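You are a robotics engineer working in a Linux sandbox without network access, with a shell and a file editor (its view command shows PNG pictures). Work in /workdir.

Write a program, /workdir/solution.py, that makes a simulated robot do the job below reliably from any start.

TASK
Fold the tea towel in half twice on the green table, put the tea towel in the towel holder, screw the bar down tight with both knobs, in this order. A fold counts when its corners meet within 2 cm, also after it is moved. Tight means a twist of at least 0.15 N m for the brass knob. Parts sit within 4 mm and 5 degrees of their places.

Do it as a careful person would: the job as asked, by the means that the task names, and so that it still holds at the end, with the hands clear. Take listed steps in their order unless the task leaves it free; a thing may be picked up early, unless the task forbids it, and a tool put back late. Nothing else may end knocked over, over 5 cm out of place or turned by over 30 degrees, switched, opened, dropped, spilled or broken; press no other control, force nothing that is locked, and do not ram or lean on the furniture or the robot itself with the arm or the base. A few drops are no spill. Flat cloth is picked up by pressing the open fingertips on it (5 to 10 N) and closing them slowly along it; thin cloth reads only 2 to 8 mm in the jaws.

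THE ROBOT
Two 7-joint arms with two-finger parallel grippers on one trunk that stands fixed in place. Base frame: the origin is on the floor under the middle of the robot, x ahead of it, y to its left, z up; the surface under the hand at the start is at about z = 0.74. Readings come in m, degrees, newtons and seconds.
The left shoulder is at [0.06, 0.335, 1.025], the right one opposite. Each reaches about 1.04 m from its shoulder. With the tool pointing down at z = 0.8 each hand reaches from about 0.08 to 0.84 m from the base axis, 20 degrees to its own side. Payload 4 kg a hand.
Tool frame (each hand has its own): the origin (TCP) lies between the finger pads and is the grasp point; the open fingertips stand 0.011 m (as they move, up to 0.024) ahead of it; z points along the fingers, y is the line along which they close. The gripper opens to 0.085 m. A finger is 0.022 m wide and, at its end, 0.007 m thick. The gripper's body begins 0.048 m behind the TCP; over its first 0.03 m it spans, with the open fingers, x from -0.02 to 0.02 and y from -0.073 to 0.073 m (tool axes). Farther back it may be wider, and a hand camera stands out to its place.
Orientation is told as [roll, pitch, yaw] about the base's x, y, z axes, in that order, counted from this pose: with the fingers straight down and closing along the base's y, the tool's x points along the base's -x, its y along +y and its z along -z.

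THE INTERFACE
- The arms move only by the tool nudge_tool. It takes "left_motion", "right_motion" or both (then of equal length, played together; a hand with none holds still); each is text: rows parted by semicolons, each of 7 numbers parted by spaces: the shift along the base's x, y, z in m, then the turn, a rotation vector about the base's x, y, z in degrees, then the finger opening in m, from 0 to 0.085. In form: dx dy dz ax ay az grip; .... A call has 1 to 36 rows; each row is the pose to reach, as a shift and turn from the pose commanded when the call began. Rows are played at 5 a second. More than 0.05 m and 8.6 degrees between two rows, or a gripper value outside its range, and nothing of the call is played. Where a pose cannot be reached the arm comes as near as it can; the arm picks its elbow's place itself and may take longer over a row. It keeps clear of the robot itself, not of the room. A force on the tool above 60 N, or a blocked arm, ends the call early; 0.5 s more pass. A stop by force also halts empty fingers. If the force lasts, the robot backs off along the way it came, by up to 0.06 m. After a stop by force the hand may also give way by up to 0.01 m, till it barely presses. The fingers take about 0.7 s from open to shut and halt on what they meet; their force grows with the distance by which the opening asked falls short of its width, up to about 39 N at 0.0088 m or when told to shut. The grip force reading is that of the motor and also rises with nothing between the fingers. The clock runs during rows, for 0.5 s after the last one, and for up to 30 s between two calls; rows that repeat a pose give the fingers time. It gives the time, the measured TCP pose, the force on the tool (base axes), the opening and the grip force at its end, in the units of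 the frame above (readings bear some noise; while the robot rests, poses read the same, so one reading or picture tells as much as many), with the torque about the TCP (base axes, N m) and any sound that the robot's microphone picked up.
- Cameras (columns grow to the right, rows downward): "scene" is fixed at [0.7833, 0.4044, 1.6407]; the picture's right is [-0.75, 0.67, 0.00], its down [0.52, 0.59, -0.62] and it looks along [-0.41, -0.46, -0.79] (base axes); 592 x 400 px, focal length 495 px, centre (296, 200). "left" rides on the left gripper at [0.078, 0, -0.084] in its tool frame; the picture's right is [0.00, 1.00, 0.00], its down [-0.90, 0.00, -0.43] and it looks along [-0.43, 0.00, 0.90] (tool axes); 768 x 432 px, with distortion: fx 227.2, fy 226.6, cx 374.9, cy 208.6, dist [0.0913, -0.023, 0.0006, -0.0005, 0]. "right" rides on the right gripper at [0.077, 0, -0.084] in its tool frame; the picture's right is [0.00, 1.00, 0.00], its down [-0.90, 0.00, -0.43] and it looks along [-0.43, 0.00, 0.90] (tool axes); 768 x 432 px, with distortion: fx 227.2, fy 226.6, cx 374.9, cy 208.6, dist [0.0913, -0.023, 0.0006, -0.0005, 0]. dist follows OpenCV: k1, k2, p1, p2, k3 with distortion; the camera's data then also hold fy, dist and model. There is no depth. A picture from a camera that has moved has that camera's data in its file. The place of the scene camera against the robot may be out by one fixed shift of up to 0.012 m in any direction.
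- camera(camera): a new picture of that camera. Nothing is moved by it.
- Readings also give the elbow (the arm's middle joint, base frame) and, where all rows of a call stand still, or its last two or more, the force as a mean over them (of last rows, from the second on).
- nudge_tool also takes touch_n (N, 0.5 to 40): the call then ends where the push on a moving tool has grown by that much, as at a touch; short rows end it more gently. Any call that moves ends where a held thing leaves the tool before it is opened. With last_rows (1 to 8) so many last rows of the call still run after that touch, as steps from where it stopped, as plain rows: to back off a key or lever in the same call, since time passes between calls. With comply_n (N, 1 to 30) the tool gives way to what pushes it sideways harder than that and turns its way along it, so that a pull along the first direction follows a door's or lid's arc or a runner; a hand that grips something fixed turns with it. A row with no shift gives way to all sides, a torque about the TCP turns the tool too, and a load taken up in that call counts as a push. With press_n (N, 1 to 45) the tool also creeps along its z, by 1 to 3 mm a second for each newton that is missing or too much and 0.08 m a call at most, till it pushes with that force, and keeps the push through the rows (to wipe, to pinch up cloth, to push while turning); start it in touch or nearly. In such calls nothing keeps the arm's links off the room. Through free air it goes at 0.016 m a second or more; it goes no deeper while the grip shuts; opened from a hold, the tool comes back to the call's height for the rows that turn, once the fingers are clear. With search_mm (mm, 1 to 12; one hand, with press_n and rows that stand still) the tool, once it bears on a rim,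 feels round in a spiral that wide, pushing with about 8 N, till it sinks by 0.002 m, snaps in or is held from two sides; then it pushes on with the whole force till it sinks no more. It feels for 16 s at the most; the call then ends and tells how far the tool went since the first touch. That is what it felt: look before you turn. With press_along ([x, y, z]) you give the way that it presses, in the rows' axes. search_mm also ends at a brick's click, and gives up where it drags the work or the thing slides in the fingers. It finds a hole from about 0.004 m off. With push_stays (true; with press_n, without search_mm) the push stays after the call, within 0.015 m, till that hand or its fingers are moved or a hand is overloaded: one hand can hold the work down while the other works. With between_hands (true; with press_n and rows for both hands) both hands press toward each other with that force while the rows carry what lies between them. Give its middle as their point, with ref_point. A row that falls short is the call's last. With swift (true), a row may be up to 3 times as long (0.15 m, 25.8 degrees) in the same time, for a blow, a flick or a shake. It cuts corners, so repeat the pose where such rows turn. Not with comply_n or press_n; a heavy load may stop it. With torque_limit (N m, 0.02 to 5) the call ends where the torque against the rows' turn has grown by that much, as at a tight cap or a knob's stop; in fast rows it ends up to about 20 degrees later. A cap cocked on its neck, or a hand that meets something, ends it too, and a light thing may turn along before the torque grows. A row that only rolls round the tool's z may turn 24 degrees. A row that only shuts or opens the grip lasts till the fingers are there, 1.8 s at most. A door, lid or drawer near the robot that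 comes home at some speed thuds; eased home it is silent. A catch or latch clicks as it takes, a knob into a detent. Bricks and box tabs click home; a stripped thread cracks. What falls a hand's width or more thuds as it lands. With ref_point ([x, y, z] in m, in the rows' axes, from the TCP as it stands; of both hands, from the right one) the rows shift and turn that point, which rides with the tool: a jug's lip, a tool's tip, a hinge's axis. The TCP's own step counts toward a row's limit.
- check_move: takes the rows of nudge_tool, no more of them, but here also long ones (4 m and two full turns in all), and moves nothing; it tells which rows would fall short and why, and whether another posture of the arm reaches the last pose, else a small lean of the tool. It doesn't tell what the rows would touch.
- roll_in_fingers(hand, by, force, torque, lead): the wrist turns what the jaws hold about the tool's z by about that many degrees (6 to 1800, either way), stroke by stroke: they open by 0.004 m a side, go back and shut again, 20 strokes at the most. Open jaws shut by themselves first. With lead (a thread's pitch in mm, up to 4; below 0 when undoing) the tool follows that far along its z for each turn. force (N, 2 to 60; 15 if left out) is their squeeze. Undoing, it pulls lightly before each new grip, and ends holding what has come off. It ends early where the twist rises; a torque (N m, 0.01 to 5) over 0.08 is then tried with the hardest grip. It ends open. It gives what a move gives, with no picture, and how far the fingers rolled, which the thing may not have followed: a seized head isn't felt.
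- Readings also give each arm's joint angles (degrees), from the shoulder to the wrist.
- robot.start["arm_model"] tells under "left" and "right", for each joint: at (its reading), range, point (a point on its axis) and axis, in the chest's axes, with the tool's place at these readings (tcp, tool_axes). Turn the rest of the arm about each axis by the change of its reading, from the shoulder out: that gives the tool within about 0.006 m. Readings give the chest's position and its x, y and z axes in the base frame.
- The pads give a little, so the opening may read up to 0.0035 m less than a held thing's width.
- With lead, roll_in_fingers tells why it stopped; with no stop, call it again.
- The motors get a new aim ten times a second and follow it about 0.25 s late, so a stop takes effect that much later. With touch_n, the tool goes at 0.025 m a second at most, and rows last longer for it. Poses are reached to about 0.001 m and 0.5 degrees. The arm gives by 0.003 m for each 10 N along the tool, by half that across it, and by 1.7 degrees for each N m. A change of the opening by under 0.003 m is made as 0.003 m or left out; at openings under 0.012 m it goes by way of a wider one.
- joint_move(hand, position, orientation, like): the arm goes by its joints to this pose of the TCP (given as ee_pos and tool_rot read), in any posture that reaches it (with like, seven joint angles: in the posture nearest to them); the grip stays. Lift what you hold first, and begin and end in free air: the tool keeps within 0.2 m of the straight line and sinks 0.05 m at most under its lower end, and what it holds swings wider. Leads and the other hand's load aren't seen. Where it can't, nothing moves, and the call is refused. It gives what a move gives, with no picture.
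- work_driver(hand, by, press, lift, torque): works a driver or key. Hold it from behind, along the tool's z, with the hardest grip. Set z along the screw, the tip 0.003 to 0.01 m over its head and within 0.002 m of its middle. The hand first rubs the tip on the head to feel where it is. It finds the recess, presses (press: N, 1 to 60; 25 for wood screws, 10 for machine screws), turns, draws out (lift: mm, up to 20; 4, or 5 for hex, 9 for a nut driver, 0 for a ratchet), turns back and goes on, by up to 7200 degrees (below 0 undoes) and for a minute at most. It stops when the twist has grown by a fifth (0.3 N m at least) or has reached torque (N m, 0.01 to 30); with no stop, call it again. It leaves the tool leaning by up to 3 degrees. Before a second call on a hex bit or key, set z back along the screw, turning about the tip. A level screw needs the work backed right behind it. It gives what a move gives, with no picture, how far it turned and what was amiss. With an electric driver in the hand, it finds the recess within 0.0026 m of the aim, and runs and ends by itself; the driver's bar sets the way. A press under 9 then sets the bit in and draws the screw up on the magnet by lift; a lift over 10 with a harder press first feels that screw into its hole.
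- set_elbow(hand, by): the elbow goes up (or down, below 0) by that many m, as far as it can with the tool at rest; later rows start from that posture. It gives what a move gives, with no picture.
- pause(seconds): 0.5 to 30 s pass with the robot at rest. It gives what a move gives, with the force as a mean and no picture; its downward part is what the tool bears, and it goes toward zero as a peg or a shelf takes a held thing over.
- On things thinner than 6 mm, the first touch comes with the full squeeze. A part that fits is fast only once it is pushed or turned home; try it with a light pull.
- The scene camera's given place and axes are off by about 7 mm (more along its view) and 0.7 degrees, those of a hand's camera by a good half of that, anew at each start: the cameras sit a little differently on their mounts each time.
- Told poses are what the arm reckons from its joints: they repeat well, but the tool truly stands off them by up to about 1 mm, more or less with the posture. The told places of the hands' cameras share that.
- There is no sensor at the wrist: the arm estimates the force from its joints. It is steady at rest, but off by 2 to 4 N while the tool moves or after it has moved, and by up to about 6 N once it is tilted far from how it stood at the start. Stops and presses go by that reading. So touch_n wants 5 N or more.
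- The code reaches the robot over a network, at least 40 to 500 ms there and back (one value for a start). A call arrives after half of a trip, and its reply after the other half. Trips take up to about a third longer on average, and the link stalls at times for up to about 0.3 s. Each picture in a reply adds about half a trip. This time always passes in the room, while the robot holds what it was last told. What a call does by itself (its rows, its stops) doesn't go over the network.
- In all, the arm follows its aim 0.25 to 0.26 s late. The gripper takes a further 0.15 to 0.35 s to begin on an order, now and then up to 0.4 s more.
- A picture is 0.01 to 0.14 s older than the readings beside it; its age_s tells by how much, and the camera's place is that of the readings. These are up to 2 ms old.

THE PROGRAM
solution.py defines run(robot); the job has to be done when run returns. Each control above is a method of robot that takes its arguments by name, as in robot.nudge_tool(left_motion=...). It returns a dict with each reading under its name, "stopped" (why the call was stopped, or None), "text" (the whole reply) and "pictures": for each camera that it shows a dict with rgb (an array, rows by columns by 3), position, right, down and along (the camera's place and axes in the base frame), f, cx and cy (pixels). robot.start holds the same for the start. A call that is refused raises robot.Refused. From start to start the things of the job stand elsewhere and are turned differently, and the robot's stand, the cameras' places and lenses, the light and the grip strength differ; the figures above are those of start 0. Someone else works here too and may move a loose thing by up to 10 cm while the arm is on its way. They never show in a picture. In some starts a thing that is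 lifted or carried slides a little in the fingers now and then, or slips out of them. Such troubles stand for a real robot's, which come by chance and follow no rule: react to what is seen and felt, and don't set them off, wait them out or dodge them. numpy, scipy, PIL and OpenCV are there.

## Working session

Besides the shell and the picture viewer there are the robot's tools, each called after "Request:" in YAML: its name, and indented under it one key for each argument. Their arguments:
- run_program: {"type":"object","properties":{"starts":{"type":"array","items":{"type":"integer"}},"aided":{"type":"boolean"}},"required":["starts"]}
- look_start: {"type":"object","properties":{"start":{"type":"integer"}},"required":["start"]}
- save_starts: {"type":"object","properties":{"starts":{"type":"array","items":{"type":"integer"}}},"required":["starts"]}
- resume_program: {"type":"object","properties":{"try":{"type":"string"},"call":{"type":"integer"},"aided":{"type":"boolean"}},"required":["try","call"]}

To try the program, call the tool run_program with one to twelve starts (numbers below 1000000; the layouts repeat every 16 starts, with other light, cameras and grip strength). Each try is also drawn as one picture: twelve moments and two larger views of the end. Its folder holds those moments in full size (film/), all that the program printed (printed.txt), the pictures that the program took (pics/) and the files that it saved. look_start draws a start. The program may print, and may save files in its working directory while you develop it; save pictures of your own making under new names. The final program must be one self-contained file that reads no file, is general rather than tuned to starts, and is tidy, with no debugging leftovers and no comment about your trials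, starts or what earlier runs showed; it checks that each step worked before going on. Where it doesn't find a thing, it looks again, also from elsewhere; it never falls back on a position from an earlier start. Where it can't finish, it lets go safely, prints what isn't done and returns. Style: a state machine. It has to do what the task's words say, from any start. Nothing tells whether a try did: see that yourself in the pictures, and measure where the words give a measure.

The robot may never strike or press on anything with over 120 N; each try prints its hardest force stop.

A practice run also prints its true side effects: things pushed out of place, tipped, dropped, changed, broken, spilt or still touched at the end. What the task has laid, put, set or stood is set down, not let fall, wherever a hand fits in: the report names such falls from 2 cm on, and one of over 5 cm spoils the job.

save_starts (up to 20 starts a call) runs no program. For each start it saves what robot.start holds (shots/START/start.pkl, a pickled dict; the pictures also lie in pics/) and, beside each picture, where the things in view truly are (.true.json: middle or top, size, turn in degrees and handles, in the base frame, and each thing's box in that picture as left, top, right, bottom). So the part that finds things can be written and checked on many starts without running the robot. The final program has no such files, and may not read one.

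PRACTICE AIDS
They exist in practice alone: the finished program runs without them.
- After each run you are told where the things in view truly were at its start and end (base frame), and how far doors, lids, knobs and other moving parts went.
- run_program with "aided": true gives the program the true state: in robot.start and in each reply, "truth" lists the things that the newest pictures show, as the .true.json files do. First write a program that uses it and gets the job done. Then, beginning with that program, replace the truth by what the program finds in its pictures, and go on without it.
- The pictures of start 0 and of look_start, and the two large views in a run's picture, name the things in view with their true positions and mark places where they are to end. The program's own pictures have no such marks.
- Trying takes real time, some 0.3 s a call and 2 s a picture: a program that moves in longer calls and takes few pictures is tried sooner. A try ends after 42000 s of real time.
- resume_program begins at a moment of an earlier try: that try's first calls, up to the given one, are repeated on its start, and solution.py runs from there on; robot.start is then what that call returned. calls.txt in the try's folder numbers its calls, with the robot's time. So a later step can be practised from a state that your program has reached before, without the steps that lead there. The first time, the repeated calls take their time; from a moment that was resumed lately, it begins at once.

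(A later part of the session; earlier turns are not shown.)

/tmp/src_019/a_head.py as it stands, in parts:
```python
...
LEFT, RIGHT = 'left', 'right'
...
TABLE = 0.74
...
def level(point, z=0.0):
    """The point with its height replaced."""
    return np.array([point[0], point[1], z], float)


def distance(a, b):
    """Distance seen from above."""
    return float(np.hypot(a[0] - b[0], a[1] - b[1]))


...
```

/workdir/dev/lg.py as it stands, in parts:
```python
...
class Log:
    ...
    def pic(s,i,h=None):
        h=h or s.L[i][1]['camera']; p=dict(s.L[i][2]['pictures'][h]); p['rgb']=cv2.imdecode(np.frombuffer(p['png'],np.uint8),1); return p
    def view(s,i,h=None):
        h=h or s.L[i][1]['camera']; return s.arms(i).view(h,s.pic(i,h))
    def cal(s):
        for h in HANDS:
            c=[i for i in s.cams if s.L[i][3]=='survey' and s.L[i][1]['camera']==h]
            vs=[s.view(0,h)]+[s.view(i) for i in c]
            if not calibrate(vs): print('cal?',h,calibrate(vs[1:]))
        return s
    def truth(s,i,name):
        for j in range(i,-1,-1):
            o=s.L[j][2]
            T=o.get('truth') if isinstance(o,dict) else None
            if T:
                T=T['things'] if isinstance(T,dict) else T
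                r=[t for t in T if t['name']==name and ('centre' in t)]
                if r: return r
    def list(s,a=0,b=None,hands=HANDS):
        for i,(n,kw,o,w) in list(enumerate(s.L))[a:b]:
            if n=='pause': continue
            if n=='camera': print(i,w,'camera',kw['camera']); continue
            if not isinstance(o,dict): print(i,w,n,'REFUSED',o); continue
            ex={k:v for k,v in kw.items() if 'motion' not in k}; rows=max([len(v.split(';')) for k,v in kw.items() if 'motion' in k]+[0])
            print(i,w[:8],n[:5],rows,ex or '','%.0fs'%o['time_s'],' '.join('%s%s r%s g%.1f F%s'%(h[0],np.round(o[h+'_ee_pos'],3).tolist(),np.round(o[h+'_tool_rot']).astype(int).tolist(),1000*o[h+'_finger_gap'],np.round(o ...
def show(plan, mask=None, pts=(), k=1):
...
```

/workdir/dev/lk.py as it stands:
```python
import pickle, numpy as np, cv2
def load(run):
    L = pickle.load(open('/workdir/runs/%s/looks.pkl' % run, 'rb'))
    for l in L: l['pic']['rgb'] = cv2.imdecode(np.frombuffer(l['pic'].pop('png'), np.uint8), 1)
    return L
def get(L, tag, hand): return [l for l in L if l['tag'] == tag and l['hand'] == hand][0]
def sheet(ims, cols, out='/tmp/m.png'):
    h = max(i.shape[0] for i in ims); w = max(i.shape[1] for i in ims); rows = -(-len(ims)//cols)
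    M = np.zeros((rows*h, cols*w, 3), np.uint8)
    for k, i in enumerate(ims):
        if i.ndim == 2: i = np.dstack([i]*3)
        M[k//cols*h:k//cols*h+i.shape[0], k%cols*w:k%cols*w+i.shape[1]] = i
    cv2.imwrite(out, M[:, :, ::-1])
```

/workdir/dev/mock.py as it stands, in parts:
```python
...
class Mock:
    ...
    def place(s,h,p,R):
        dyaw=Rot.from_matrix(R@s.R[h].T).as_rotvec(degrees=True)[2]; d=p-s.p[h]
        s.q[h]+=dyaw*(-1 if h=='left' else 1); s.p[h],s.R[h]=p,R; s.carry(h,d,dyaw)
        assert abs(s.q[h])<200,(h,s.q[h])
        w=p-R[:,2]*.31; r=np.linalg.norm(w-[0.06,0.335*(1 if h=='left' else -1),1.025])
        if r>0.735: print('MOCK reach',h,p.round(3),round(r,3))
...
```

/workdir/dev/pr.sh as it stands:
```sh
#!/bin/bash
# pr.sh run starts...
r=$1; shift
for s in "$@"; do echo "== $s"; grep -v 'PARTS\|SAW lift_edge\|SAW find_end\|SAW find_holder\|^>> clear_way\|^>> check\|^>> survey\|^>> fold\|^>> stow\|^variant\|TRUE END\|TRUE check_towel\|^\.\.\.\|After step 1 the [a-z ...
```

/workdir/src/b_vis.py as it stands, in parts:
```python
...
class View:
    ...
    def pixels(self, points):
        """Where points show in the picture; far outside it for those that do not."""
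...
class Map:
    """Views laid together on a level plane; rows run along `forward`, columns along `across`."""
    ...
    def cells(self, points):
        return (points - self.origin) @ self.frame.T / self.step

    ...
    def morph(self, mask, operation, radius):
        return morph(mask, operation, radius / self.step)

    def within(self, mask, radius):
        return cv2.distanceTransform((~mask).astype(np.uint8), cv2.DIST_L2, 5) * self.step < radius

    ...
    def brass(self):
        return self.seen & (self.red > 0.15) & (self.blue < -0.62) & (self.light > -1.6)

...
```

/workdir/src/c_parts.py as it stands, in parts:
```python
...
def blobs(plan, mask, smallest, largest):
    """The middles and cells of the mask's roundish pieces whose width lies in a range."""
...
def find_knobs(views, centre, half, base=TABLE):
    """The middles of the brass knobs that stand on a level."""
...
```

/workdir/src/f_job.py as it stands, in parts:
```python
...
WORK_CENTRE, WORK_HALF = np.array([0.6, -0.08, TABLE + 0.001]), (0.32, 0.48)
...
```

```bash
cd /workdir; sed -n 374,408p src/f_job.py; dev/pr.sh 023 1 3 5 6 10 | sed -n '1,200p' | grep -v 'PINCH\|TRUE\|left_behind'
```

```text
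    def find_end(self, end, holder):
        """The stud at one end of the holder, or the knob on it, seen from straight above."""
        def find(views):
            if end in self.knobs_on:
                return next(iter(find_knobs(views[:1], near, (0.045, 0.045), BAR_TOP)), None)
            return find_stud(views[0], near, BAR_TOP if self.steps_done > 3 else TABLE + END_WALL)

        near = holder.at(end * STUD_SPAN / 2)
        for _ in range(3):
            near = self.arms.seek('a stud', find, {RIGHT: eye_pose(near, 0.115, -LEFTWARD)})
            if distance(near, self.arms.pos(RIGHT) - 0.078 * LEFTWARD) < 0.009:
                break
        return near

    def find_bar(self):
        """The two holes in the top of the bar; if none show there, the like places on its top, and False."""
        def by_shape(views):
            return find_bar_by_shape(views[:1], WORK_CENTRE, WORK_HALF)

        arms, pose = self.arms, eye_pose(np.array([0.57, -0.22, 0]), 0.19, -LEFTWARD)
        self.make_room()
        try:
            ends = np.array(arms.seek('the bar', lambda views: find_bar(views, WORK_CENTRE, WORK_HALF), {RIGHT: pose}))
        except Trouble:
            rough = arms.seek('the bar', by_shape, {RIGHT: pose})
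            bar = arms.seek('the bar', by_shape, {RIGHT: eye_pose(rough.centre, 0.2, -LEFTWARD)})
            top = self.feel_top(bar.at(z=TABLE + BAR_HEIGHT), facing(bar.forward), 0.06)
            return np.array([bar.at(end * STUD_SPAN / 2, 0, top) for end in (-1, 1)]), False
        if ends[:, 2].max() < TABLE + BAR_HEIGHT + 0.007:
            ends[:, 2] = TABLE + BAR_HEIGHT
        return ends, True

    def room_beside(self, ends):
        """The room for a finger between the bar and the holder's left wall."""
        left = self.holder.local(ends.mean(axis=0))[1] - HOLDER_WIDTH / 2
== 1
After step 2 the left corners are 11 mm apart.
After step 3 the left corners are 8 mm apart.
>> lay_bar call 141 t=327 real=2366
   SAW find_bar (array([[ 0.374 ,-0.1095, 0.756 ],
       [ 0.658 ,-0.1237, 0.756 ]]),True)
   SAW take_bar [ 0.001  -0.0015  0.    ]
   SAW bar_in_hand {'slide': (0.001308326422975233),'drop': (0.0),'rise': (-0.0)}
   NOTE 173 the right tool went since the first touch: [0.0008,0.0005,-0.0132]
   NOTE 173 stopped in row 7 (right hand): it sank and bears again,or is held from two sides; the commanded pose is now the measured one
   SAW feel_top 0.793200146216213
>> set_knob call 179 t=406 real=2640
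   SAW bar_is_on True
   SAW find_loose_knobs (array([ 0.7126,-0.2474, 0.749 ]),[array([ 0.7423,-0.1557, 0.749 ])])
   LIE ('upright',None) [([0.714,-0.248,0.749],0,73.0)]
   SAW take_knob on its side
>> set_knob call 217 t=482 real=2876
   SAW bar_is_on True
   SAW find_loose_knobs (array([ 0.6298,-0.0702, 0.749 ]),[array([ 0.7423,-0.1557, 0.749 ])])
   LIE ('upright',None) [([0.631,-0.071,0.752],60,84.0)]
set_knob: the knob has moved
>> set_knob call 246 t=535 real=3032
   SAW bar_is_on True
   SAW find_loose_knobs (array([ 0.6999,-0.0956, 0.749 ]),[array([ 0.7421,-0.1555, 0.749 ])])
   LIE ('upright',None) [([0.701,-0.096,0.749],0,56.0)]
   SAW take_knob upright
>> tighten_knob call 286 t=615 real=3303
END t=615 real=3303
== 3
   SAW find_bar (array([[ 0.3711,-0.0985, 0.756 ],
       [ 0.6529,-0.1286, 0.756 ]]),True)
After step 2 the left corners are 10 mm apart.
After step 3 the left corners are 8 mm apart.
>> lay_bar call 141 t=276 real=1778
   SAW find_bar (array([[ 0.3715,-0.0987, 0.756 ],
       [ 0.6536,-0.1283, 0.756 ]]),True)
   SAW take_bar [-0.0005  0.0015  0.    ]
   SAW bar_in_hand {'slide': (-0.0),'drop': (-0.0),'rise': (-0.0)}
   SAW feel_top 0.7939000731081065
>> set_knob call 177 t=338 real=1992
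   SAW bar_is_on True
   SAW find_loose_knobs (array([ 0.7133,-0.1417, 0.749 ]),[array([ 0.7469,-0.0942, 0.749 ])])
   LIE ('upright',None) [([0.712,-0.143,0.749],0,83.0)]
   SAW take_knob upright
   NOTE 210 stopped (right hand): the held thing left the tool; the commanded pose is now the measured one
set_knob: the knob did not go onto the stud
>> set_knob call 222 t=411 real=2313
   SAW bar_is_on True
   SAW find_loose_knobs (array([ 0.7416,-0.1977, 0.749 ]),[array([ 0.7468,-0.094 , 0.749 ])])
   LIE ('upside down',None) [([0.741,-0.198,0.749],180,54.0)]
   SAW take_knob upside down
>> set_knob call 258 t=471 real=2538
   SAW bar_is_on True
   SAW find_loose_knobs (array([ 0.747 ,-0.0944, 0.749 ]),[])
   LIE ('upright',None) [([0.746,-0.096,0.749],0,69.0)]
   SAW take_knob upright
   NOTE 299 the right tool went since the first touch: [0.0003,-0.0019,-0.005]
   NOTE 299 stopped in row 7 (right hand): it sank and bears again,or is held from two sides; the commanded pose is now the measured one
>> tighten_knob call 299 t=543 real=2791
END t=543 real=2791
== 5
   SAW find_bar (array([[ 0.3722,-0.1214, 0.756 ],
       [ 0.6548,-0.0999, 0.756 ]]),True)
After step 2 the left corners are 11 mm apart.
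After step 3 the left corners are 9 mm apart.
>> lay_bar call 154 t=325 real=2238
   SAW find_bar (array([[ 0.3717,-0.1211, 0.756 ],
       [ 0.6558,-0.0989, 0.756 ]]),True)
   SAW take_bar [-0.      0.0008  0.    ]
   SAW bar_in_hand {'slide': (-0.0),'drop': (-0.0),'rise': (0.0)}
   NOTE 192 the right tool went since the first touch: [0.0006,0.0001,-0.0067]
   NOTE 192 stopped in row 7 (right hand): it sank and bears again,or is held from two sides; the commanded pose is now the measured one
   NOTE 194 the right tool went since the first touch: [-0.0009,0.0028,-0.007]
   NOTE 194 stopped in row 7 (right hand): it sank and bears again,or is held from two sides; the commanded pose is now the measured one
   SAW feel_top 0.794200146216213
>> set_knob call 200 t=412 real=2571
   SAW bar_is_on True
   SAW find_loose_knobs (array([ 0.7187,-0.2291, 0.749 ]),[array([ 0.7583,-0.148 , 0.749 ])])
   LIE ('upright',None) [([0.72,-0.228,0.749],0,94.0)]
   NOTE 238 stopped in row 3 (right hand): the held thing left the tool; the commanded pose is now the measured one
set_knob: stopped in row 3 (right hand): the held thing left the tool; the commanded pose is now the measured one
>> set_knob call 240 t=480 real=2760
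   SAW bar_is_on True
   SAW find_loose_knobs (array([ 0.7432,-0.2004, 0.749 ]),[array([ 0.7581,-0.148 , 0.749 ])])
   LIE ('upside down',None) [([0.745,-0.199,0.749],180,176.0)]
   SAW take_knob upside down
>> set_knob call 282 t=553 real=2984
   SAW bar_is_on True
   SAW find_loose_knobs (array([ 0.7581,-0.1482, 0.749 ]),[])
   LIE ('upright',None) [([0.759,-0.148,0.749],0,118.0)]
   SAW take_knob upright
>> tighten_knob call 328 t=636 real=3268
END t=636 real=3268
== 6
   SAW find_bar (array([[ 0.4533,-0.1013, 0.756 ],
       [ 0.7366,-0.1025, 0.756 ]]),True)
   NOTE 36 stopped in row 22 (left hand): the held thing left the tool; the commanded pose is now the measured one
   SAW find_bar (array([[ 0.453 ,-0.1008, 0.756 ],
       [ 0.7383,-0.1016, 0.756 ]]),True)
After step 2 the left corners are 11 mm apart.
After step 3 the left corners are 9 mm apart.
>> lay_bar call 162 t=347 real=2291
   SAW find_bar (array([[ 0.4529,-0.101 , 0.756 ],
       [ 0.7373,-0.102 , 0.756 ]]),True)
   SAW take_bar [0.0007 0.0034 0.    ]
   SAW bar_in_hand {'slide': (0.0),'drop': (-0.0),'rise': (0.0)}
   NOTE 194 the right tool went since the first touch: [0.0002,-0.002,-0.0078]
   SAW feel_top 0.7939000731081065
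>> set_knob call 200 t=433 real=2614
   SAW bar_is_on True
   SAW find_loose_knobs (array([ 0.7583,-0.1503, 0.749 ]),[array([ 0.7662,-0.2264, 0.749 ])])
   LIE ('upright',None) [([0.758,-0.15,0.749],0,63.0)]
   SAW take_knob on its side
>> set_knob call 238 t=504 real=2838
   SAW bar_is_on True
   SAW find_loose_knobs (array([ 0.6301,-0.0805, 0.749 ]),[array([ 0.7664,-0.2263, 0.749 ])])
   LIE ('upright',None) [([0.63,-0.081,0.752],60,73.0)]
   SAW take_knob upright
   NOTE 279 the right tool went since the first touch: [-0.0002,0.011,-0.0133]
   NOTE 279 stopped in row 7 (right hand): it sank and bears again,or is held from two sides; the commanded pose is now the measured one
>> tighten_knob call 279 t=587 real=3158
END t=587 real=3158
== 10
   SAW find_bar (array([[ 0.3768,-0.0947, 0.756 ],
       [ 0.6615,-0.0978, 0.756 ]]),True)
   SAW find_bar (array([[ 0.377 ,-0.0949, 0.756 ],
       [ 0.6616,-0.0976, 0.756 ]]),True)
After step 2 the left corners are 12 mm apart.
clear_way: the knob cannot be found
After step 2 the left corners are 12 mm apart.
After step 3 the left corners are 11 mm apart.
>> lay_bar call 196 t=386 real=2623
   SAW find_bar (array([[ 0.3768,-0.0949, 0.756 ],
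       [ 0.6605,-0.0989, 0.756 ]]),True)
   SAW take_bar [0.0016 0.002  0.    ]
   SAW bar_in_hand {'slide': (0.0),'drop': (-0.0),'rise': (0.0)}
   SAW feel_top 0.7946000365540811
>> set_knob call 232 t=446 real=2800
   SAW bar_is_on True
   SAW find_loose_knobs (array([ 0.7313,-0.2162, 0.749 ]),[array([ 0.7362,-0.1533, 0.749 ])])
   LIE ('upright',None) [([0.731,-0.215,0.749],0,84.0)]
   SAW take_knob upright
   NOTE 275 the right tool went since the first touch: [0.0016,0.0012,-0.0053]
   NOTE 275 stopped in row 7 (right hand): it sank and bears again,or is held from two sides; the commanded pose is now the measured one
>> tighten_knob call 275 t=518 real=3101
END t=518 real=3101
```

```bash
cd /workdir; cat > /tmp/a.py <<'E'
exec(open('/workdir/dev/lg.py').read())
g=Log('023_start3'); g.list(196,224,(RIGHT,))
for i in range(200,224):
    o=g.L[i][2]; T=o.get('truth') if isinstance(o,dict) else None
    if T:
        T=T['things'] if isinstance(T,dict) else T
        print(i,[(t['centre'],t.get('tilt')) for t in T if t['name']=='brass knob'])
g=Log('023_start5'); g.list(226,242,(RIGHT,))
E
python3 /tmp/a.py
```

```text
196 set_knob joint 0 {'hand': 'right', 'position': [0.69, -0.2015, 0.9604], 'orientation': [0.2000000000000003, 0.0, 180.0], 'like': [11.964264230706092, 35, 0, 80, 0, 65, -11.9642642307061]} 373s r[0.69,-0.202,0.96] r[0,0,180] g85.1 F[-2,1,1] 
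197 set_knob nudge 3  374s r[0.635,-0.142,0.856] r[0,0,180] g85.1 F[-1,1,2] 
199 set_knob camera right
200 set_knob nudge 2  377s r[0.635,-0.142,0.84] r[0,0,-180] g85.1 F[-1,0,1] 
202 set_knob camera right
203 set_knob nudge 1  379s r[0.634,-0.142,0.85] r[0,0,-180] g85.1 F[-1,2,0] 
204 set_knob nudge 4  381s r[0.713,-0.142,0.791] r[0,0,180] g39.6 F[-1,1,1] 
206 set_knob camera right
207 set_knob nudge 5 {'touch_n': 7} 384s r[0.713,-0.142,0.766] r[0,0,-180] g39.6 F[-2,0,1] 
208 set_knob nudge 5  386s r[0.713,-0.142,0.767] r[0,0,-180] g23.8 F[-2,0,1] 
209 set_knob nudge 3  387s r[0.712,-0.143,0.85] r[0,0,180] g23.8 F[-1,0,0] 
210 set_knob joint 0 {'hand': 'right', 'position': [0.7121, -0.1429, 0.8499], 'orientation': [-0.10000137079126344, 0.2999995430698041, 89.99947639670526], 'like': [16.414273281766196, 35, 0, 80, 0, 65, -106.41427328176621]} 392s r[0.712,-0.142,0.85] r[0,0,105] g0.0 F[-2,-1,1] stopped (right hand): the held thing left the tool; the comm
211 set_knob nudge 8  394s r[0.374,-0.186,0.855] r[0,0,90] g85.1 F[-1,0,2] 
212 set_knob nudge 12  398s  
213 set_knob nudge 4 {'touch_n': 6} 400s  stopped in row 4 (left hand): the force on the tool changed 
214 set_knob nudge 7 {'press_n': 12, 'press_along': [0, 0, -1], 'push_stays': True} 402s  
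215 set_knob nudge 1  402s r[0.374,-0.186,0.855] r[0,0,90] g85.1 F[-1,0,1] 
217 set_knob camera right
218 set_knob nudge 5  406s r[0.373,-0.264,0.838] r[0,0,90] g0.0 F[-2,0,1] 
219 set_knob nudge 5 {'touch_n': 5} 407s r[0.373,-0.263,0.829] r[0,0,90] g0.0 F[-1,0,1] stopped in row 5 (right hand): the force on the tool changed
221 set_knob nudge 2  410s  
222 set_knob nudge 2  411s r[0.373,-0.263,0.86] r[0,0,90] g0.0 F[-1,1,0] 
223 set_knob nudge 11  414s  
200 [([0.746, -0.096, 0.749], 0), ([0.712, -0.143, 0.749], 0)]
201 [([0.746, -0.096, 0.749], 0), ([0.712, -0.143, 0.749], 0)]
202 [([0.746, -0.096, 0.749], 0), ([0.712, -0.143, 0.749], 0)]
203 [([0.746, -0.096, 0.749], 0), ([0.712, -0.143, 0.749], 0)]
204 [([0.746, -0.096, 0.749], 0), ([0.712, -0.143, 0.749], 0)]
205 [([0.746, -0.096, 0.749], 0), ([0.712, -0.143, 0.749], 0)]
206 [([0.746, -0.096, 0.749], 0), ([0.712, -0.143, 0.749], 0)]
207 [([0.746, -0.096, 0.749], 0), ([0.712, -0.143, 0.749], 0)]
208 [([0.746, -0.096, 0.749], 0), ([0.712, -0.143, 0.749], 0)]
209 [([0.746, -0.096, 0.749], 0), ([0.711, -0.144, 0.832], 0)]
210 [([0.746, -0.096, 0.749], 0), ([0.741, -0.197, 0.75], 176)]
211 [([0.746, -0.096, 0.749], 0), ([0.741, -0.198, 0.749], 180)]
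212 [([0.746, -0.096, 0.749], 0), ([0.741, -0.198, 0.749], 180)]
213 [([0.746, -0.096, 0.749], 0), ([0.741, -0.198, 0.749], 180)]
214 [([0.746, -0.096, 0.749], 0), ([0.741, -0.198, 0.749], 180)]
215 [([0.746, -0.096, 0.749], 0), ([0.741, -0.198, 0.749], 180)]
216 [([0.746, -0.096, 0.749], 0), ([0.741, -0.198, 0.749], 180)]
217 [([0.746, -0.096, 0.749], 0), ([0.741, -0.198, 0.749], 180)]
218 [([0.746, -0.096, 0.749], 0), ([0.741, -0.198, 0.749], 180)]
219 [([0.746, -0.096, 0.749], 0), ([0.741, -0.198, 0.749], 180)]
220 [([0.746, -0.096, 0.749], 0), ([0.741, -0.198, 0.749], 180)]
221 [([0.746, -0.096, 0.749], 0), ([0.741, -0.198, 0.749], 180)]
222 [([0.746, -0.096, 0.749], 0), ([0.741, -0.198, 0.749], 180)]
223 [([0.746, -0.096, 0.749], 0), ([0.741, -0.198, 0.749], 180)]
226 set_knob nudge 3  458s r[0.641,-0.229,0.854] r[0,0,-180] g85.3 F[0,1,-1] 
228 set_knob camera right
229 set_knob nudge 2  461s r[0.642,-0.227,0.84] r[0,0,-180] g85.3 F[0,1,0] 
231 set_knob camera right
232 set_knob nudge 1  464s r[0.641,-0.227,0.85] r[0,0,-180] g85.3 F[-1,1,0] 
233 set_knob nudge 4  465s r[0.72,-0.227,0.792] r[0,0,180] g39.6 F[0,1,-1] 
235 set_knob camera right
236 set_knob nudge 5 {'touch_n': 7} 469s r[0.719,-0.227,0.767] r[0,0,-180] g39.6 F[0,0,0] 
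237 set_knob nudge 5  476s r[0.719,-0.227,0.767] r[0,0,-180] g24.0 F[0,0,0] 
238 set_knob nudge 3  478s r[0.72,-0.226,0.852] r[0,0,-180] g13.6 F[0,1,0] stopped in row 3 (right hand): the held thing left the tool;
240 set_knob nudge 1  480s r[0.72,-0.226,0.86] r[0,0,-180] g0.0 F[0,1,-1] 
241 set_knob joint 0 {'hand': 'right', 'position': [0.72, -0.2265, 0.8599], 'orientation': [-0.29999954308234184, -0.0005235961173255616, 90.00000137077248], 'like': [9.3355774189152, 35, 0, 80, 0, 65, -99.33557741891522]} 485s r[0.72,-0.226,0.86] r[0,0,90] g0.0 F[0,1,-1] 
```

```bash
cd /workdir; cat > /tmp/b.py <<'E'
exec(open('/workdir/dev/lg.py').read())
ims=[]
for run,a,b in (('023_start1',217,260),('023_start6',238,275),('023_start4',200,290)):
    g=Log(run).cal()
    for i in g.cams:
        if a<=i<=b and g.L[i][1]['camera']==RIGHT:
            T=g.truth(i,'brass knob'); v=g.view(i)
            for t in T:
                c=np.array(t['centre'])
                if distance(c,v.place)<0.1 and c[2]<0.76 and t.get('tilt',0)>20:
                    u,w=v.pixels(c[None]); u,w=int(u[0]),int(w[0]); im=g.pic(i)['rgb'][max(w-30,0):w+30,u-30:u+30]
                    if im.shape[:2]==(60,60):
                        im=cv2.resize(im,None,fx=4,fy=4,interpolation=cv2.INTER_CUBIC).copy(); cv2.putText(im,'%s %d t%s y%s'%(run[9:],i,t.get('tilt'),t.get('yaw')),(2,12),0,.45,(255,255,0),1); ims.append(im); print(run,i,t,v.place)
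sheet(ims,5)
E
python3 /tmp/b.py | cut -c1-330
```

```text
023_start1 237 {'name': 'brass knob', 'centre': [0.631, -0.071, 0.752], 'size': [0.024, 0.023, 0.018], 'yaw': 84.0, 'tilt': 60, 'foot_top_z': [0.738, 0.766]} [ 0.6304 -0.0709  0.9398]
023_start1 240 {'name': 'brass knob', 'centre': [0.631, -0.071, 0.752], 'size': [0.024, 0.023, 0.018], 'yaw': 84.0, 'tilt': 60, 'foot_top_z': [0.738, 0.766]} [ 0.6305 -0.0721  0.9257]
023_start6 258 {'name': 'brass knob', 'centre': [0.63, -0.081, 0.752], 'size': [0.024, 0.023, 0.018], 'yaw': 73.0, 'tilt': 60, 'foot_top_z': [0.733, 0.771]} [ 0.6261 -0.0833  0.9341]
023_start6 261 {'name': 'brass knob', 'centre': [0.63, -0.081, 0.752], 'size': [0.024, 0.023, 0.018], 'yaw': 73.0, 'tilt': 60, 'foot_top_z': [0.733, 0.771]} [ 0.6264 -0.0843  0.9194]
023_start6 265 {'name': 'brass knob', 'centre': [0.63, -0.081, 0.752], 'size': [0.024, 0.023, 0.018], 'yaw': 73.0, 'tilt': 60, 'foot_top_z': [0.733, 0.771]} [ 0.7039 -0.0837  0.871 ]
```

View /tmp/m.png

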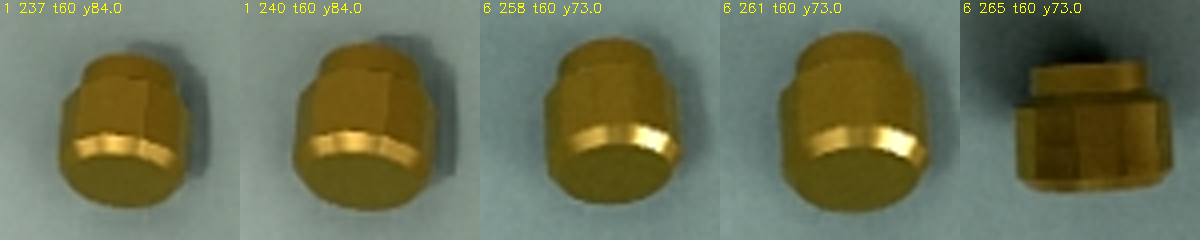

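```bash
cd /workdir; cat > /tmp/a.py <<'E'
exec(open('/workdir/dev/lg.py').read())
g=Log('023_start10').cal()
ims=[]
c=[i for i in g.cams if g.L[i][3]=='check_towel']
for a,b in zip(c,c[1:]):
    if b==a+1:
        vs=[g.view(a),g.view(b)]
        ks=find_knobs(vs,WORK_CENTRE,WORK_HALF); print(a,np.round(ks,3).tolist())
        if len(ks)>2:
            plan=Map(vs,level(WORK_CENTRE,TABLE+.009),WORK_HALF); ims.append(show(plan,plan.brass(),ks))
print(g.truth(5,'tea towel')[0])
if ims: sheet(ims[:1],1)
import glob
for r in sorted(glob.glob('/workdir/runs/019_*')+glob.glob('/workdir/runs/023_*')):
    try: g=Log(r.split('/')[-1])
    except Exception as e: continue
    for i,(n,kw,o,w) in enumerate(g.L):
        if w=='set_knob' and i+1<len(g.L) and g.L[i+1][3]=='tighten_knob' or (w=='set_knob' and i+1==len(g.L)):
            j=max(k for k in range(i+1) if g.L[k][0]=='camera')
            st=g.state[j+1]; print(r[-11:],i,np.round(1000*(np.array(g.state[i]['right_ee_pos'])-[*st['right_ee_pos'][:2],0.832]),1),'search' if 'search_mm' in kw else '', round(1000*g.state[i]['right_finger_gap'],1))
E
python3 /tmp/a.py | cut -c1-400
```

```text
46 [[0.737, -0.154, 0.749]]
89 [[0.647, -0.183, 0.749], [0.737, -0.154, 0.749]]
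135 [[0.737, -0.154, 0.749]]
{'name': 'tea towel', 'centre': [0.585, 0.08, 0.741], 'corners': [[0.366, 0.238, 0.741], [0.367, -0.077, 0.742], [0.802, -0.074, 0.741], [0.804, 0.237, 0.741]], 'top_z': 0.753, 'own_corners': [[0.802, -0.074, 0.741], [0.804, 0.237, 0.741], [0.366, 0.238, 0.741], [0.367, -0.077, 0.742]], 'lies_open': 0.99}
019_start11 91 [ 2.1  0.9 -5.3] search 22.7
019_start11 138 [ 0.9 -0.1 -5.5]  22.7
/019_start5 151 [ 1.2  2.7 -8.2] search 22.8
/019_start5 204 [ 1.3  0.4 -5.8]  23.6
/023_start0 259 [ 1.7  2.1 -5.5]  23.7
/023_start1 286 [ 0.2 -0.6 -4.4]  24.0
023_start10 275 [ 1.8  1.7 -6.4] search 23.8
023_start11 241 [ 2.1 -0.6 -5.4] search 22.7
/023_start2 281 [ 0.8  1.  -6. ]  24.0
/023_start3 299 [ 1.1 -0.7 -5. ] search 22.8
/023_start4 248 [ 1.4  0.7 -5.1]  22.8
/023_start5 328 [ 0.  -0.3 -5.9]  22.8
/023_start6 279 [  0.4  11.8 -14.6] search 22.3
/023_start7 272 [ 2.5  1.  -5.5] search 22.9
/023_start8 241 [ 0.8 -1.  -6.2] search 24.1
/023_start9 250 [ 0.2  0.8 -5.9]  23.9
```

```bash
cd /workdir; cat > /tmp/a.py <<'E'
exec(open('/workdir/dev/lg.py').read())
g=Log('023_start10').cal()
vs=[g.view(89),g.view(90)]
ks=find_knobs(vs,WORK_CENTRE,WORK_HALF)
plan=Map(vs,np.array([.68,-.2,TABLE+.009]),(.12,.12))
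for k in ks:
    c=plan.cells(k).astype(int); s=np.s_[c[0]-6:c[0]+7,c[1]-6:c[1]+7]; print(k,np.median(plan.red[s]),np.median(plan.blue[s]),np.median(plan.light[s]))
sheet([show(plan,plan.brass(),ks,2), g.pic(90)['rgb']],2)
import glob
# colour of true knobs & holder wood across runs
for r in sorted(glob.glob('/workdir/runs/023_*')):
    g=Log(r.split('/')[-1]); c=[i for i in g.cams if g.L[i][1]['camera']==RIGHT]
    g.view(0,RIGHT); out=[];wood=[]
    for i in c[:40:3]:
        v=g.view(i); T=g.truth(i,'brass knob') or []
        plan=Map([v],np.array([.6,-.22,TABLE+.009]),(.25,.2),step=.002)
        near=np.zeros(plan.seen.shape,bool)
        for t in T:
            cc=plan.cells(np.array(t['centre'])).astype(int); s=np.s_[cc[0]-3:cc[0]+4,cc[1]-3:cc[1]+4]
            if plan.seen[s].size and plan.seen[s].all() and plan.brass()[s].mean()>.5: out.append([np.median(plan.red[s]),np.median(plan.blue[s]),np.median(plan.light[s])])
            near[max(cc[0]-14,0):cc[0]+15,max(cc[1]-14,0):cc[1]+15]=True
        m=plan.morph(plan.brass()&~near,cv2.MORPH_OPEN,.004)
        if m.any(): wood.append([m.sum(),*np.round([np.median(plan.red[m]),np.percentile(plan.blue[m],20),np.median(plan.light[m])],2)])
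    out=np.array(out); print(r[-7:],'knob red',out[:,0].min().round(2),out[:,0].max().round(2),'blue',out[:,1].min().round(2),out[:,1].max().round(2),'wood',np.array(wood).tolist()[:3])
E
python3 /tmp/a.py | cut -c1-300
```

```text
[ 0.6472 -0.1826  0.749 ] 0.4115218 -0.7204367 -0.4893483
[ 0.7367 -0.1536  0.749 ] 0.37547204 -1.6024853 -0.1831673
_start0 knob red 0.29 0.41 blue -1.62 -0.96 wood [[1351.0, 0.49000000953674316, -1.3200000524520874, -0.6200000047683716], [777.0, 0.550000011920929, -1.3799999952316284, -0.5600000023841858], [764.0, 0.550000011920929, -1.409999966621399, -0.6000000238418579]]
_start1 knob red 0.3 0.39 blue -1.53 -0.68 wood [[791.0, 0.4699999988079071, -1.2300000190734863, -1.059999942779541], [706.0, 0.44999998807907104, -1.1799999475479126, -1.1299999952316284], [290.0, 0.5400000214576721, -1.3200000524520874, -1.0800000429153442]]Traceback (most recent call last):
  File "/tmp/a.py", line 24, in <module>
    out=np.array(out); print(r[-7:],'knob red',out[:,0].min().round(2),out[:,0].max().round(2),'blue',out[:,1].min().round(2),out[:,1].max().round(2),'wood',np.array(wood).tolist()[:3])
                                               ~~~^^^^^
IndexError: too many indices for array: array is 1-dimensional, but 2 were indexed
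```

View /tmp/m.png

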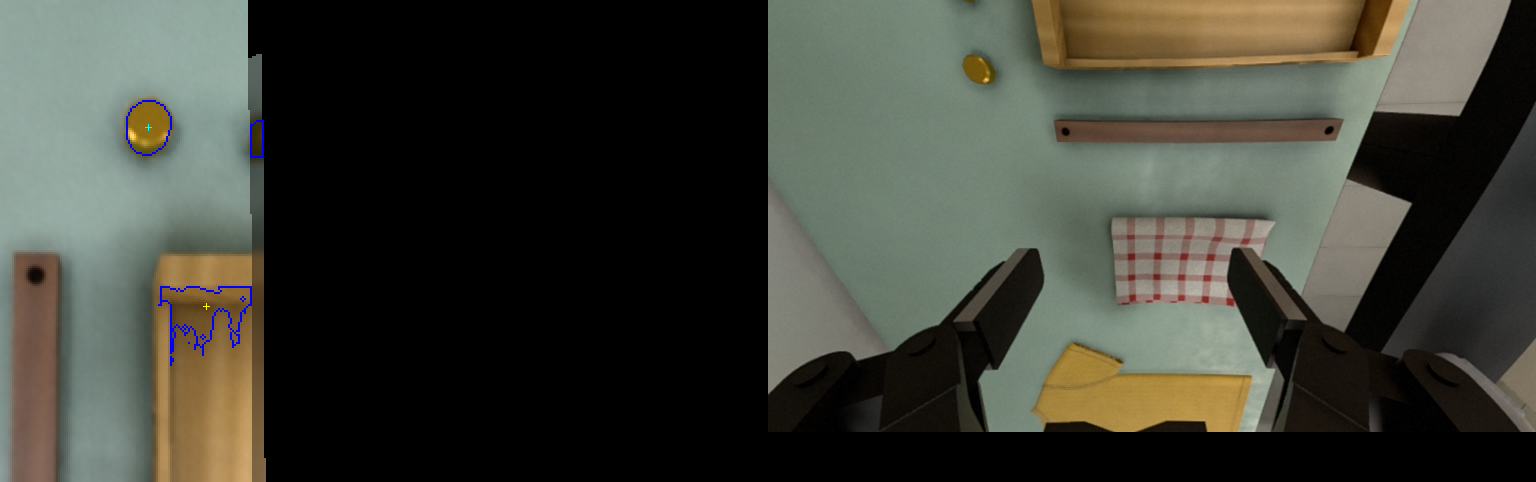

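```bash
cd /workdir; cat > /tmp/a.py <<'E'
exec(open('/workdir/dev/lg.py').read())
import glob
rows=[]
for r in sorted(glob.glob('/workdir/runs/023_*'))+['019_start11','019_start5']:
    g=Log(r.split('/')[-1])
    try: g.cal()
    except Exception as e: continue
    for i in g.cams:
        if g.L[i][1]['camera']!=RIGHT and i%3: continue
        v=g.view(i); T=g.truth(i,'brass knob') or []
        plan=Map([v],level(WORK_CENTRE,TABLE+.009),WORK_HALF)
        brass = ndimage.binary_fill_holes(plan.morph(plan.brass(), cv2.MORPH_CLOSE, 0.001))
        clear = ndimage.binary_erosion(plan.seen, iterations=2)
        for spot,cells in blobs(plan, plan.morph(brass, cv2.MORPH_OPEN, 0.005), 0.019, 0.038):
            if not clear[tuple(cells.T)].all(): continue
            m=np.zeros(brass.shape,bool); m[tuple(cells.T)]=True
            ring=plan.within(m,.008)&~plan.within(m,.003)&plan.seen
            d=min([distance(v.place+(np.array(t['centre'])-v.place)*(spot[2]-v.place[2])/(t['centre'][2]-v.place[2]),spot) for t in T]+[1])
            rows.append((r[-7:],i,d,np.median(plan.blue[m]),np.median(plan.blue[ring]),np.median(plan.red[m]),*spot[:2]))
import pickle; pickle.dump(rows,open('/tmp/rows.pkl','wb'))
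good=np.array([r[2:] for r in rows if r[2]<.015]); print(len(good),'contrast pct',np.percentile(good[:,2]-good[:,1],[0,1,5,50]),'blue',np.percentile(good[:,1],[100,99,95,50]))
for r in rows:
    if r[2]>=.015 or r[4]-r[3]<.6: print(r[0],r[1],np.round(r[2:],2))
E
time python3 /tmp/a.py | cut -c1-200 | tail -50
```

```text
_start1 244 [ 0.09 -0.8  -0.25  0.34  0.65 -0.16]
_start1 250 [ 0.16 -0.72 -0.49  0.43  0.65 -0.28]
_start1 269 [ 0.2  -0.77 -0.55  0.63  0.61 -0.3 ]
_start1 284 [ 0.11 -0.82 -0.39  0.43  0.48 -0.16]
start10 98 [ 0.17 -0.75 -0.47  0.41  0.65 -0.36]
start11 73 [ 0.07 -0.68 -0.54  0.41  0.65 -0.17]
start11 135 [ 0.33 -1.33 -0.36  0.6   0.37 -0.19]
start11 204 [ 0.1  -0.78 -0.41  0.43  0.65 -0.28]
_start2 93 [ 0.1  -0.74 -0.54  0.43  0.66 -0.17]
_start2 152 [ 0.1  -0.75 -0.54  0.44  0.65 -0.17]
_start3 100 [ 0.31 -0.9  -0.48  0.49  0.4  -0.16]
_start3 103 [ 0.31 -0.84 -0.47  0.48  0.4  -0.16]
_start3 141 [ 0.16 -0.72 -0.57  0.45  0.65 -0.29]
_start3 226 [ 0.13 -0.9  -0.36  0.49  0.61 -0.16]
_start4 51 [ 0.09 -0.76 -0.5   0.38  0.66 -0.17]
_start4 60 [ 0.1  -0.96 -0.4   0.4   0.66 -0.18]
_start4 176 [ 0.11 -0.81 -0.34  0.45  0.65 -0.28]
_start4 185 [ 0.11 -0.83 -0.52  0.44  0.65 -0.29]
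_start4 212 [ 0.11 -0.8  -0.37  0.44  0.65 -0.28]
_start4 221 [ 0.11 -0.76 -0.44  0.42  0.66 -0.29]
_start4 228 [ 0.1  -0.68 -0.58  0.3   0.66 -0.22]
_start5 99 [ 0.09 -0.7  -0.53  0.4   0.65 -0.28]
_start5 136 [ 0.08 -0.67 -0.53  0.39  0.65 -0.27]
_start5 167 [ 0.33 -1.05 -0.43  0.48  0.39 -0.16]
_start5 167 [ 0.09 -0.69 -0.53  0.41  0.65 -0.28]
_start5 215 [ 0.09 -0.71 -0.51  0.41  0.65 -0.29]
_start5 228 [ 0.17 -0.95 -0.43  0.43  0.62 -0.37]
_start5 253 [ 0.14 -0.72 -0.54  0.42  0.64 -0.29]
_start6 178 [ 0.1  -0.69 -0.49  0.43  0.66 -0.17]
_start6 206 [ 0.13 -0.75 -0.37  0.45  0.64 -0.29]
_start6 215 [ 0.13 -0.73 -0.47  0.44  0.66 -0.3 ]
_start6 242 [ 0.13 -0.74 -0.39  0.44  0.64 -0.29]
_start6 251 [ 0.13 -0.73 -0.47  0.44  0.66 -0.3 ]
_start7 55 [ 0.06 -0.87 -0.39  0.38  0.65 -0.16]
_start7 98 [ 0.06 -0.85 -0.38  0.38  0.65 -0.16]
_start8 46 [ 0.07 -0.78 -0.36  0.41  0.66 -0.16]
_start8 149 [ 0.08 -0.68 -0.43  0.41  0.66 -0.17]
_start8 178 [ 0.08 -0.69 -0.45  0.42  0.66 -0.17]
_start8 204 [ 0.06 -0.72 -0.51  0.44  0.65 -0.28]
_start8 213 [ 0.06 -0.72 -0.49  0.43  0.66 -0.29]
_start9 12 [ 0.18 -0.73 -0.42  0.4   0.52 -0.16]
_start9 201 [ 0.06 -0.73 -0.54  0.56  0.65 -0.29]
_start9 214 [ 0.06 -0.75 -0.37  0.44  0.65 -0.28]
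_start9 223 [ 0.08 -0.67 -0.42  0.42  0.66 -0.19]
start11 58 [ 0.1  -0.77 -0.47  0.43  0.65 -0.28]
start11 106 [ 0.1  -0.75 -0.44  0.43  0.65 -0.28]
_start5 32 [ 0.08 -0.68 -0.54  0.4   0.65 -0.27]
_start5 78 [ 0.09 -0.69 -0.53  0.4   0.65 -0.28]
_start5 121 [ 0.09 -0.7  -0.51  0.41  0.65 -0.29]
_start5 202 [ 0.15 -0.76 -0.71  0.39  0.39 -0.18]
real	3m55.286s
user	3m51.986s
sys	0m10.481s
```

```bash
cd /workdir; cat > /tmp/a.py <<'E'
import pickle,numpy as np
np.set_printoptions(precision=2,suppress=True)
rows=pickle.load(open('/tmp/rows.pkl','rb'))
A=np.array([r[2:] for r in rows]); good=A[:,0]<.015
for n,m in (('good',good),('bad',~good)):
    B=A[m]; print(n,len(B),'contrast',np.percentile(B[:,2]-B[:,1],[0,1,5,50,95,99,100]),'blue',np.percentile(B[:,1],[0,1,5,50,95,99,100]),'ratio',np.percentile(-B[:,1]/B[:,3],[0,1,5,50,95,99,100]))
for r in rows:
    ratio=-r[3]/r[5]
    if (r[2]<.015 and (ratio<2.8 or r[4]-r[3]<.7)) or (r[2]>=.015 and ratio>2.25): print(r[0],r[1],np.round(r[2:],2),round(ratio,2))
E
python3 /tmp/a.py
```

```text
good 642 contrast [0.66 0.77 0.88 1.28 1.69 1.8  1.84] blue [-1.87 -1.81 -1.7  -1.3  -0.88 -0.78 -0.73] ratio [2.2  2.29 2.52 3.65 4.6  4.96 5.69]
bad 56 contrast [0.05 0.08 0.14 0.27 0.57 0.83 0.98] blue [-1.33 -1.18 -0.98 -0.75 -0.68 -0.67 -0.67] ratio [1.22 1.26 1.6  1.73 2.28 2.37 2.41]
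_start0 235 [ 0.   -0.85 -0.02  0.33  0.72 -0.12] 2.56
_start0 235 [ 0.   -0.94 -0.01  0.34  0.75 -0.18] 2.76
_start0 239 [ 0.   -0.95  0.01  0.34  0.72 -0.12] 2.78
_start0 242 [ 0.   -0.96  0.02  0.34  0.72 -0.12] 2.78
_start0 246 [ 0.   -0.95 -0.01  0.36  0.75 -0.18] 2.6
_start1 197 [ 0.   -0.9  -0.01  0.36  0.71 -0.25] 2.51
_start1 197 [ 0.   -0.87 -0.01  0.35  0.74 -0.16] 2.5
_start1 201 [ 0.   -0.99 -0.01  0.36  0.71 -0.25] 2.73
_start1 201 [ 0.   -0.89 -0.    0.36  0.74 -0.16] 2.46
_start1 204 [ 0.   -0.99 -0.    0.36  0.71 -0.25] 2.71
_start1 204 [ 0.   -0.91 -0.    0.36  0.74 -0.16] 2.53
_start1 208 [ 0.   -0.73  0.    0.32  0.74 -0.16] 2.29
_start1 233 [ 0.   -0.88 -0.01  0.35  0.74 -0.16] 2.49
_start1 244 [ 0.09 -0.8  -0.25  0.34  0.65 -0.16] 2.33
_start1 262 [ 0.   -0.81 -0.02  0.34  0.7  -0.1 ] 2.41
_start1 262 [ 0.   -0.87 -0.01  0.35  0.74 -0.16] 2.51
_start1 266 [ 0.   -0.88 -0.    0.36  0.7  -0.1 ] 2.46
_start1 269 [ 0.   -0.88 -0.    0.36  0.7  -0.1 ] 2.46
start10 254 [ 0.   -0.9   0.01  0.33  0.74 -0.15] 2.73
start10 257 [ 0.   -0.91  0.01  0.33  0.74 -0.15] 2.76
start11 216 [ 0.   -0.82 -0.03  0.33  0.7  -0.13] 2.47
start11 227 [ 0.   -0.87 -0.03  0.38  0.73 -0.23] 2.28
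_start2 257 [ 0.   -0.88 -0.02  0.34  0.75 -0.13] 2.56
_start2 257 [ 0.   -0.92 -0.02  0.35  0.77 -0.17] 2.67
_start2 261 [ 0.   -0.9  -0.    0.36  0.75 -0.13] 2.48
_start2 264 [ 0.   -0.91 -0.    0.36  0.74 -0.13] 2.49
_start2 268 [ 0.   -0.9  -0.    0.33  0.74 -0.13] 2.76
_start3 195 [ 0.   -0.87 -0.03  0.33  0.71 -0.14] 2.61
_start3 206 [ 0.   -0.75 -0.    0.33  0.74 -0.09] 2.3
_start3 238 [ 0.   -0.97 -0.01  0.35  0.74 -0.2 ] 2.8
_start3 242 [ 0.   -0.91 -0.01  0.34  0.75 -0.09] 2.69
_start3 245 [ 0.   -0.96 -0.01  0.34  0.75 -0.09] 2.79
_start3 249 [ 0.   -0.89 -0.02  0.36  0.74 -0.09] 2.45
_start4 60 [ 0.1  -0.96 -0.4   0.4   0.66 -0.18] 2.41
_start4 188 [ 0.   -0.85 -0.03  0.35  0.73 -0.11] 2.43
_start4 192 [ 0.   -0.88  0.    0.36  0.73 -0.11] 2.46
_start4 195 [ 0.   -0.89 -0.    0.36  0.73 -0.11] 2.45
_start4 228 [ 0.1  -0.68 -0.58  0.3   0.66 -0.22] 2.27
_start4 228 [ 0.   -0.97 -0.    0.36  0.75 -0.25] 2.68
_start4 231 [ 0.   -0.99 -0.    0.37  0.75 -0.25] 2.7
_start5 224 [ 0.   -0.92  0.01  0.33  0.72 -0.23] 2.76
_start5 235 [ 0.   -0.74  0.03  0.32  0.76 -0.14] 2.28
_start5 266 [ 0.   -0.87  0.02  0.33  0.76 -0.14] 2.63
_start5 269 [ 0.   -0.88  0.02  0.33  0.76 -0.14] 2.67
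_start6 229 [ 0.   -0.8  -0.    0.36  0.76 -0.23] 2.2
_start7 55 [ 0.06 -0.87 -0.39  0.38  0.65 -0.16] 2.3
_start7 247 [ 0.   -0.85 -0.03  0.35  0.69 -0.1 ] 2.45
_start7 247 [ 0.   -0.79 -0.02  0.34  0.71 -0.16] 2.29
_start7 251 [ 0.   -1.   -0.    0.37  0.69 -0.1 ] 2.73
_start7 254 [ 0.   -1.01 -0.    0.37  0.69 -0.1 ] 2.75
_start7 258 [ 0.   -0.94 -0.03  0.36  0.71 -0.16] 2.61
_start8 216 [ 0.   -0.86 -0.01  0.34  0.7  -0.25] 2.52
_start8 216 [ 0.   -0.78 -0.03  0.33  0.71 -0.11] 2.38
_start8 220 [ 0.   -0.85  0.01  0.34  0.71 -0.11] 2.46
_start8 223 [ 0.   -0.88  0.01  0.35  0.71 -0.11] 2.54
_start9 87 [ 0.   -0.99 -0.01  0.36  0.7  -0.12] 2.71
_start9 118 [ 0.   -0.98 -0.01  0.36  0.7  -0.12] 2.7
_start9 159 [ 0.   -0.99 -0.01  0.36  0.7  -0.12] 2.72
_start9 182 [ 0.   -0.99 -0.01  0.36  0.7  -0.12] 2.74
_start9 220 [ 0.   -0.97 -0.01  0.36  0.7  -0.12] 2.69
_start9 226 [ 0.   -0.74 -0.03  0.34  0.7  -0.12] 2.21
_start9 226 [ 0.   -0.93 -0.01  0.36  0.71 -0.26] 2.59
_start9 230 [ 0.   -0.87  0.    0.36  0.7  -0.13] 2.45
_start9 233 [ 0.   -0.87  0.01  0.36  0.7  -0.13] 2.44
_start9 237 [ 0.   -0.86 -0.02  0.37  0.7  -0.26] 2.31
start11 70 [ 0.   -0.82 -0.03  0.33  0.7  -0.13] 2.48
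start11 77 [ 0.   -0.87 -0.03  0.38  0.73 -0.23] 2.27
start11 106 [ 0.   -0.75 -0.09  0.26  0.34 -0.25] 2.93
start11 118 [ 0.   -0.92  0.01  0.37  0.3  -0.26] 2.51
_start5 130 [ 0.   -0.92  0.01  0.33  0.72 -0.23] 2.78
_start5 137 [ 0.   -0.75  0.03  0.33  0.76 -0.14] 2.29
```

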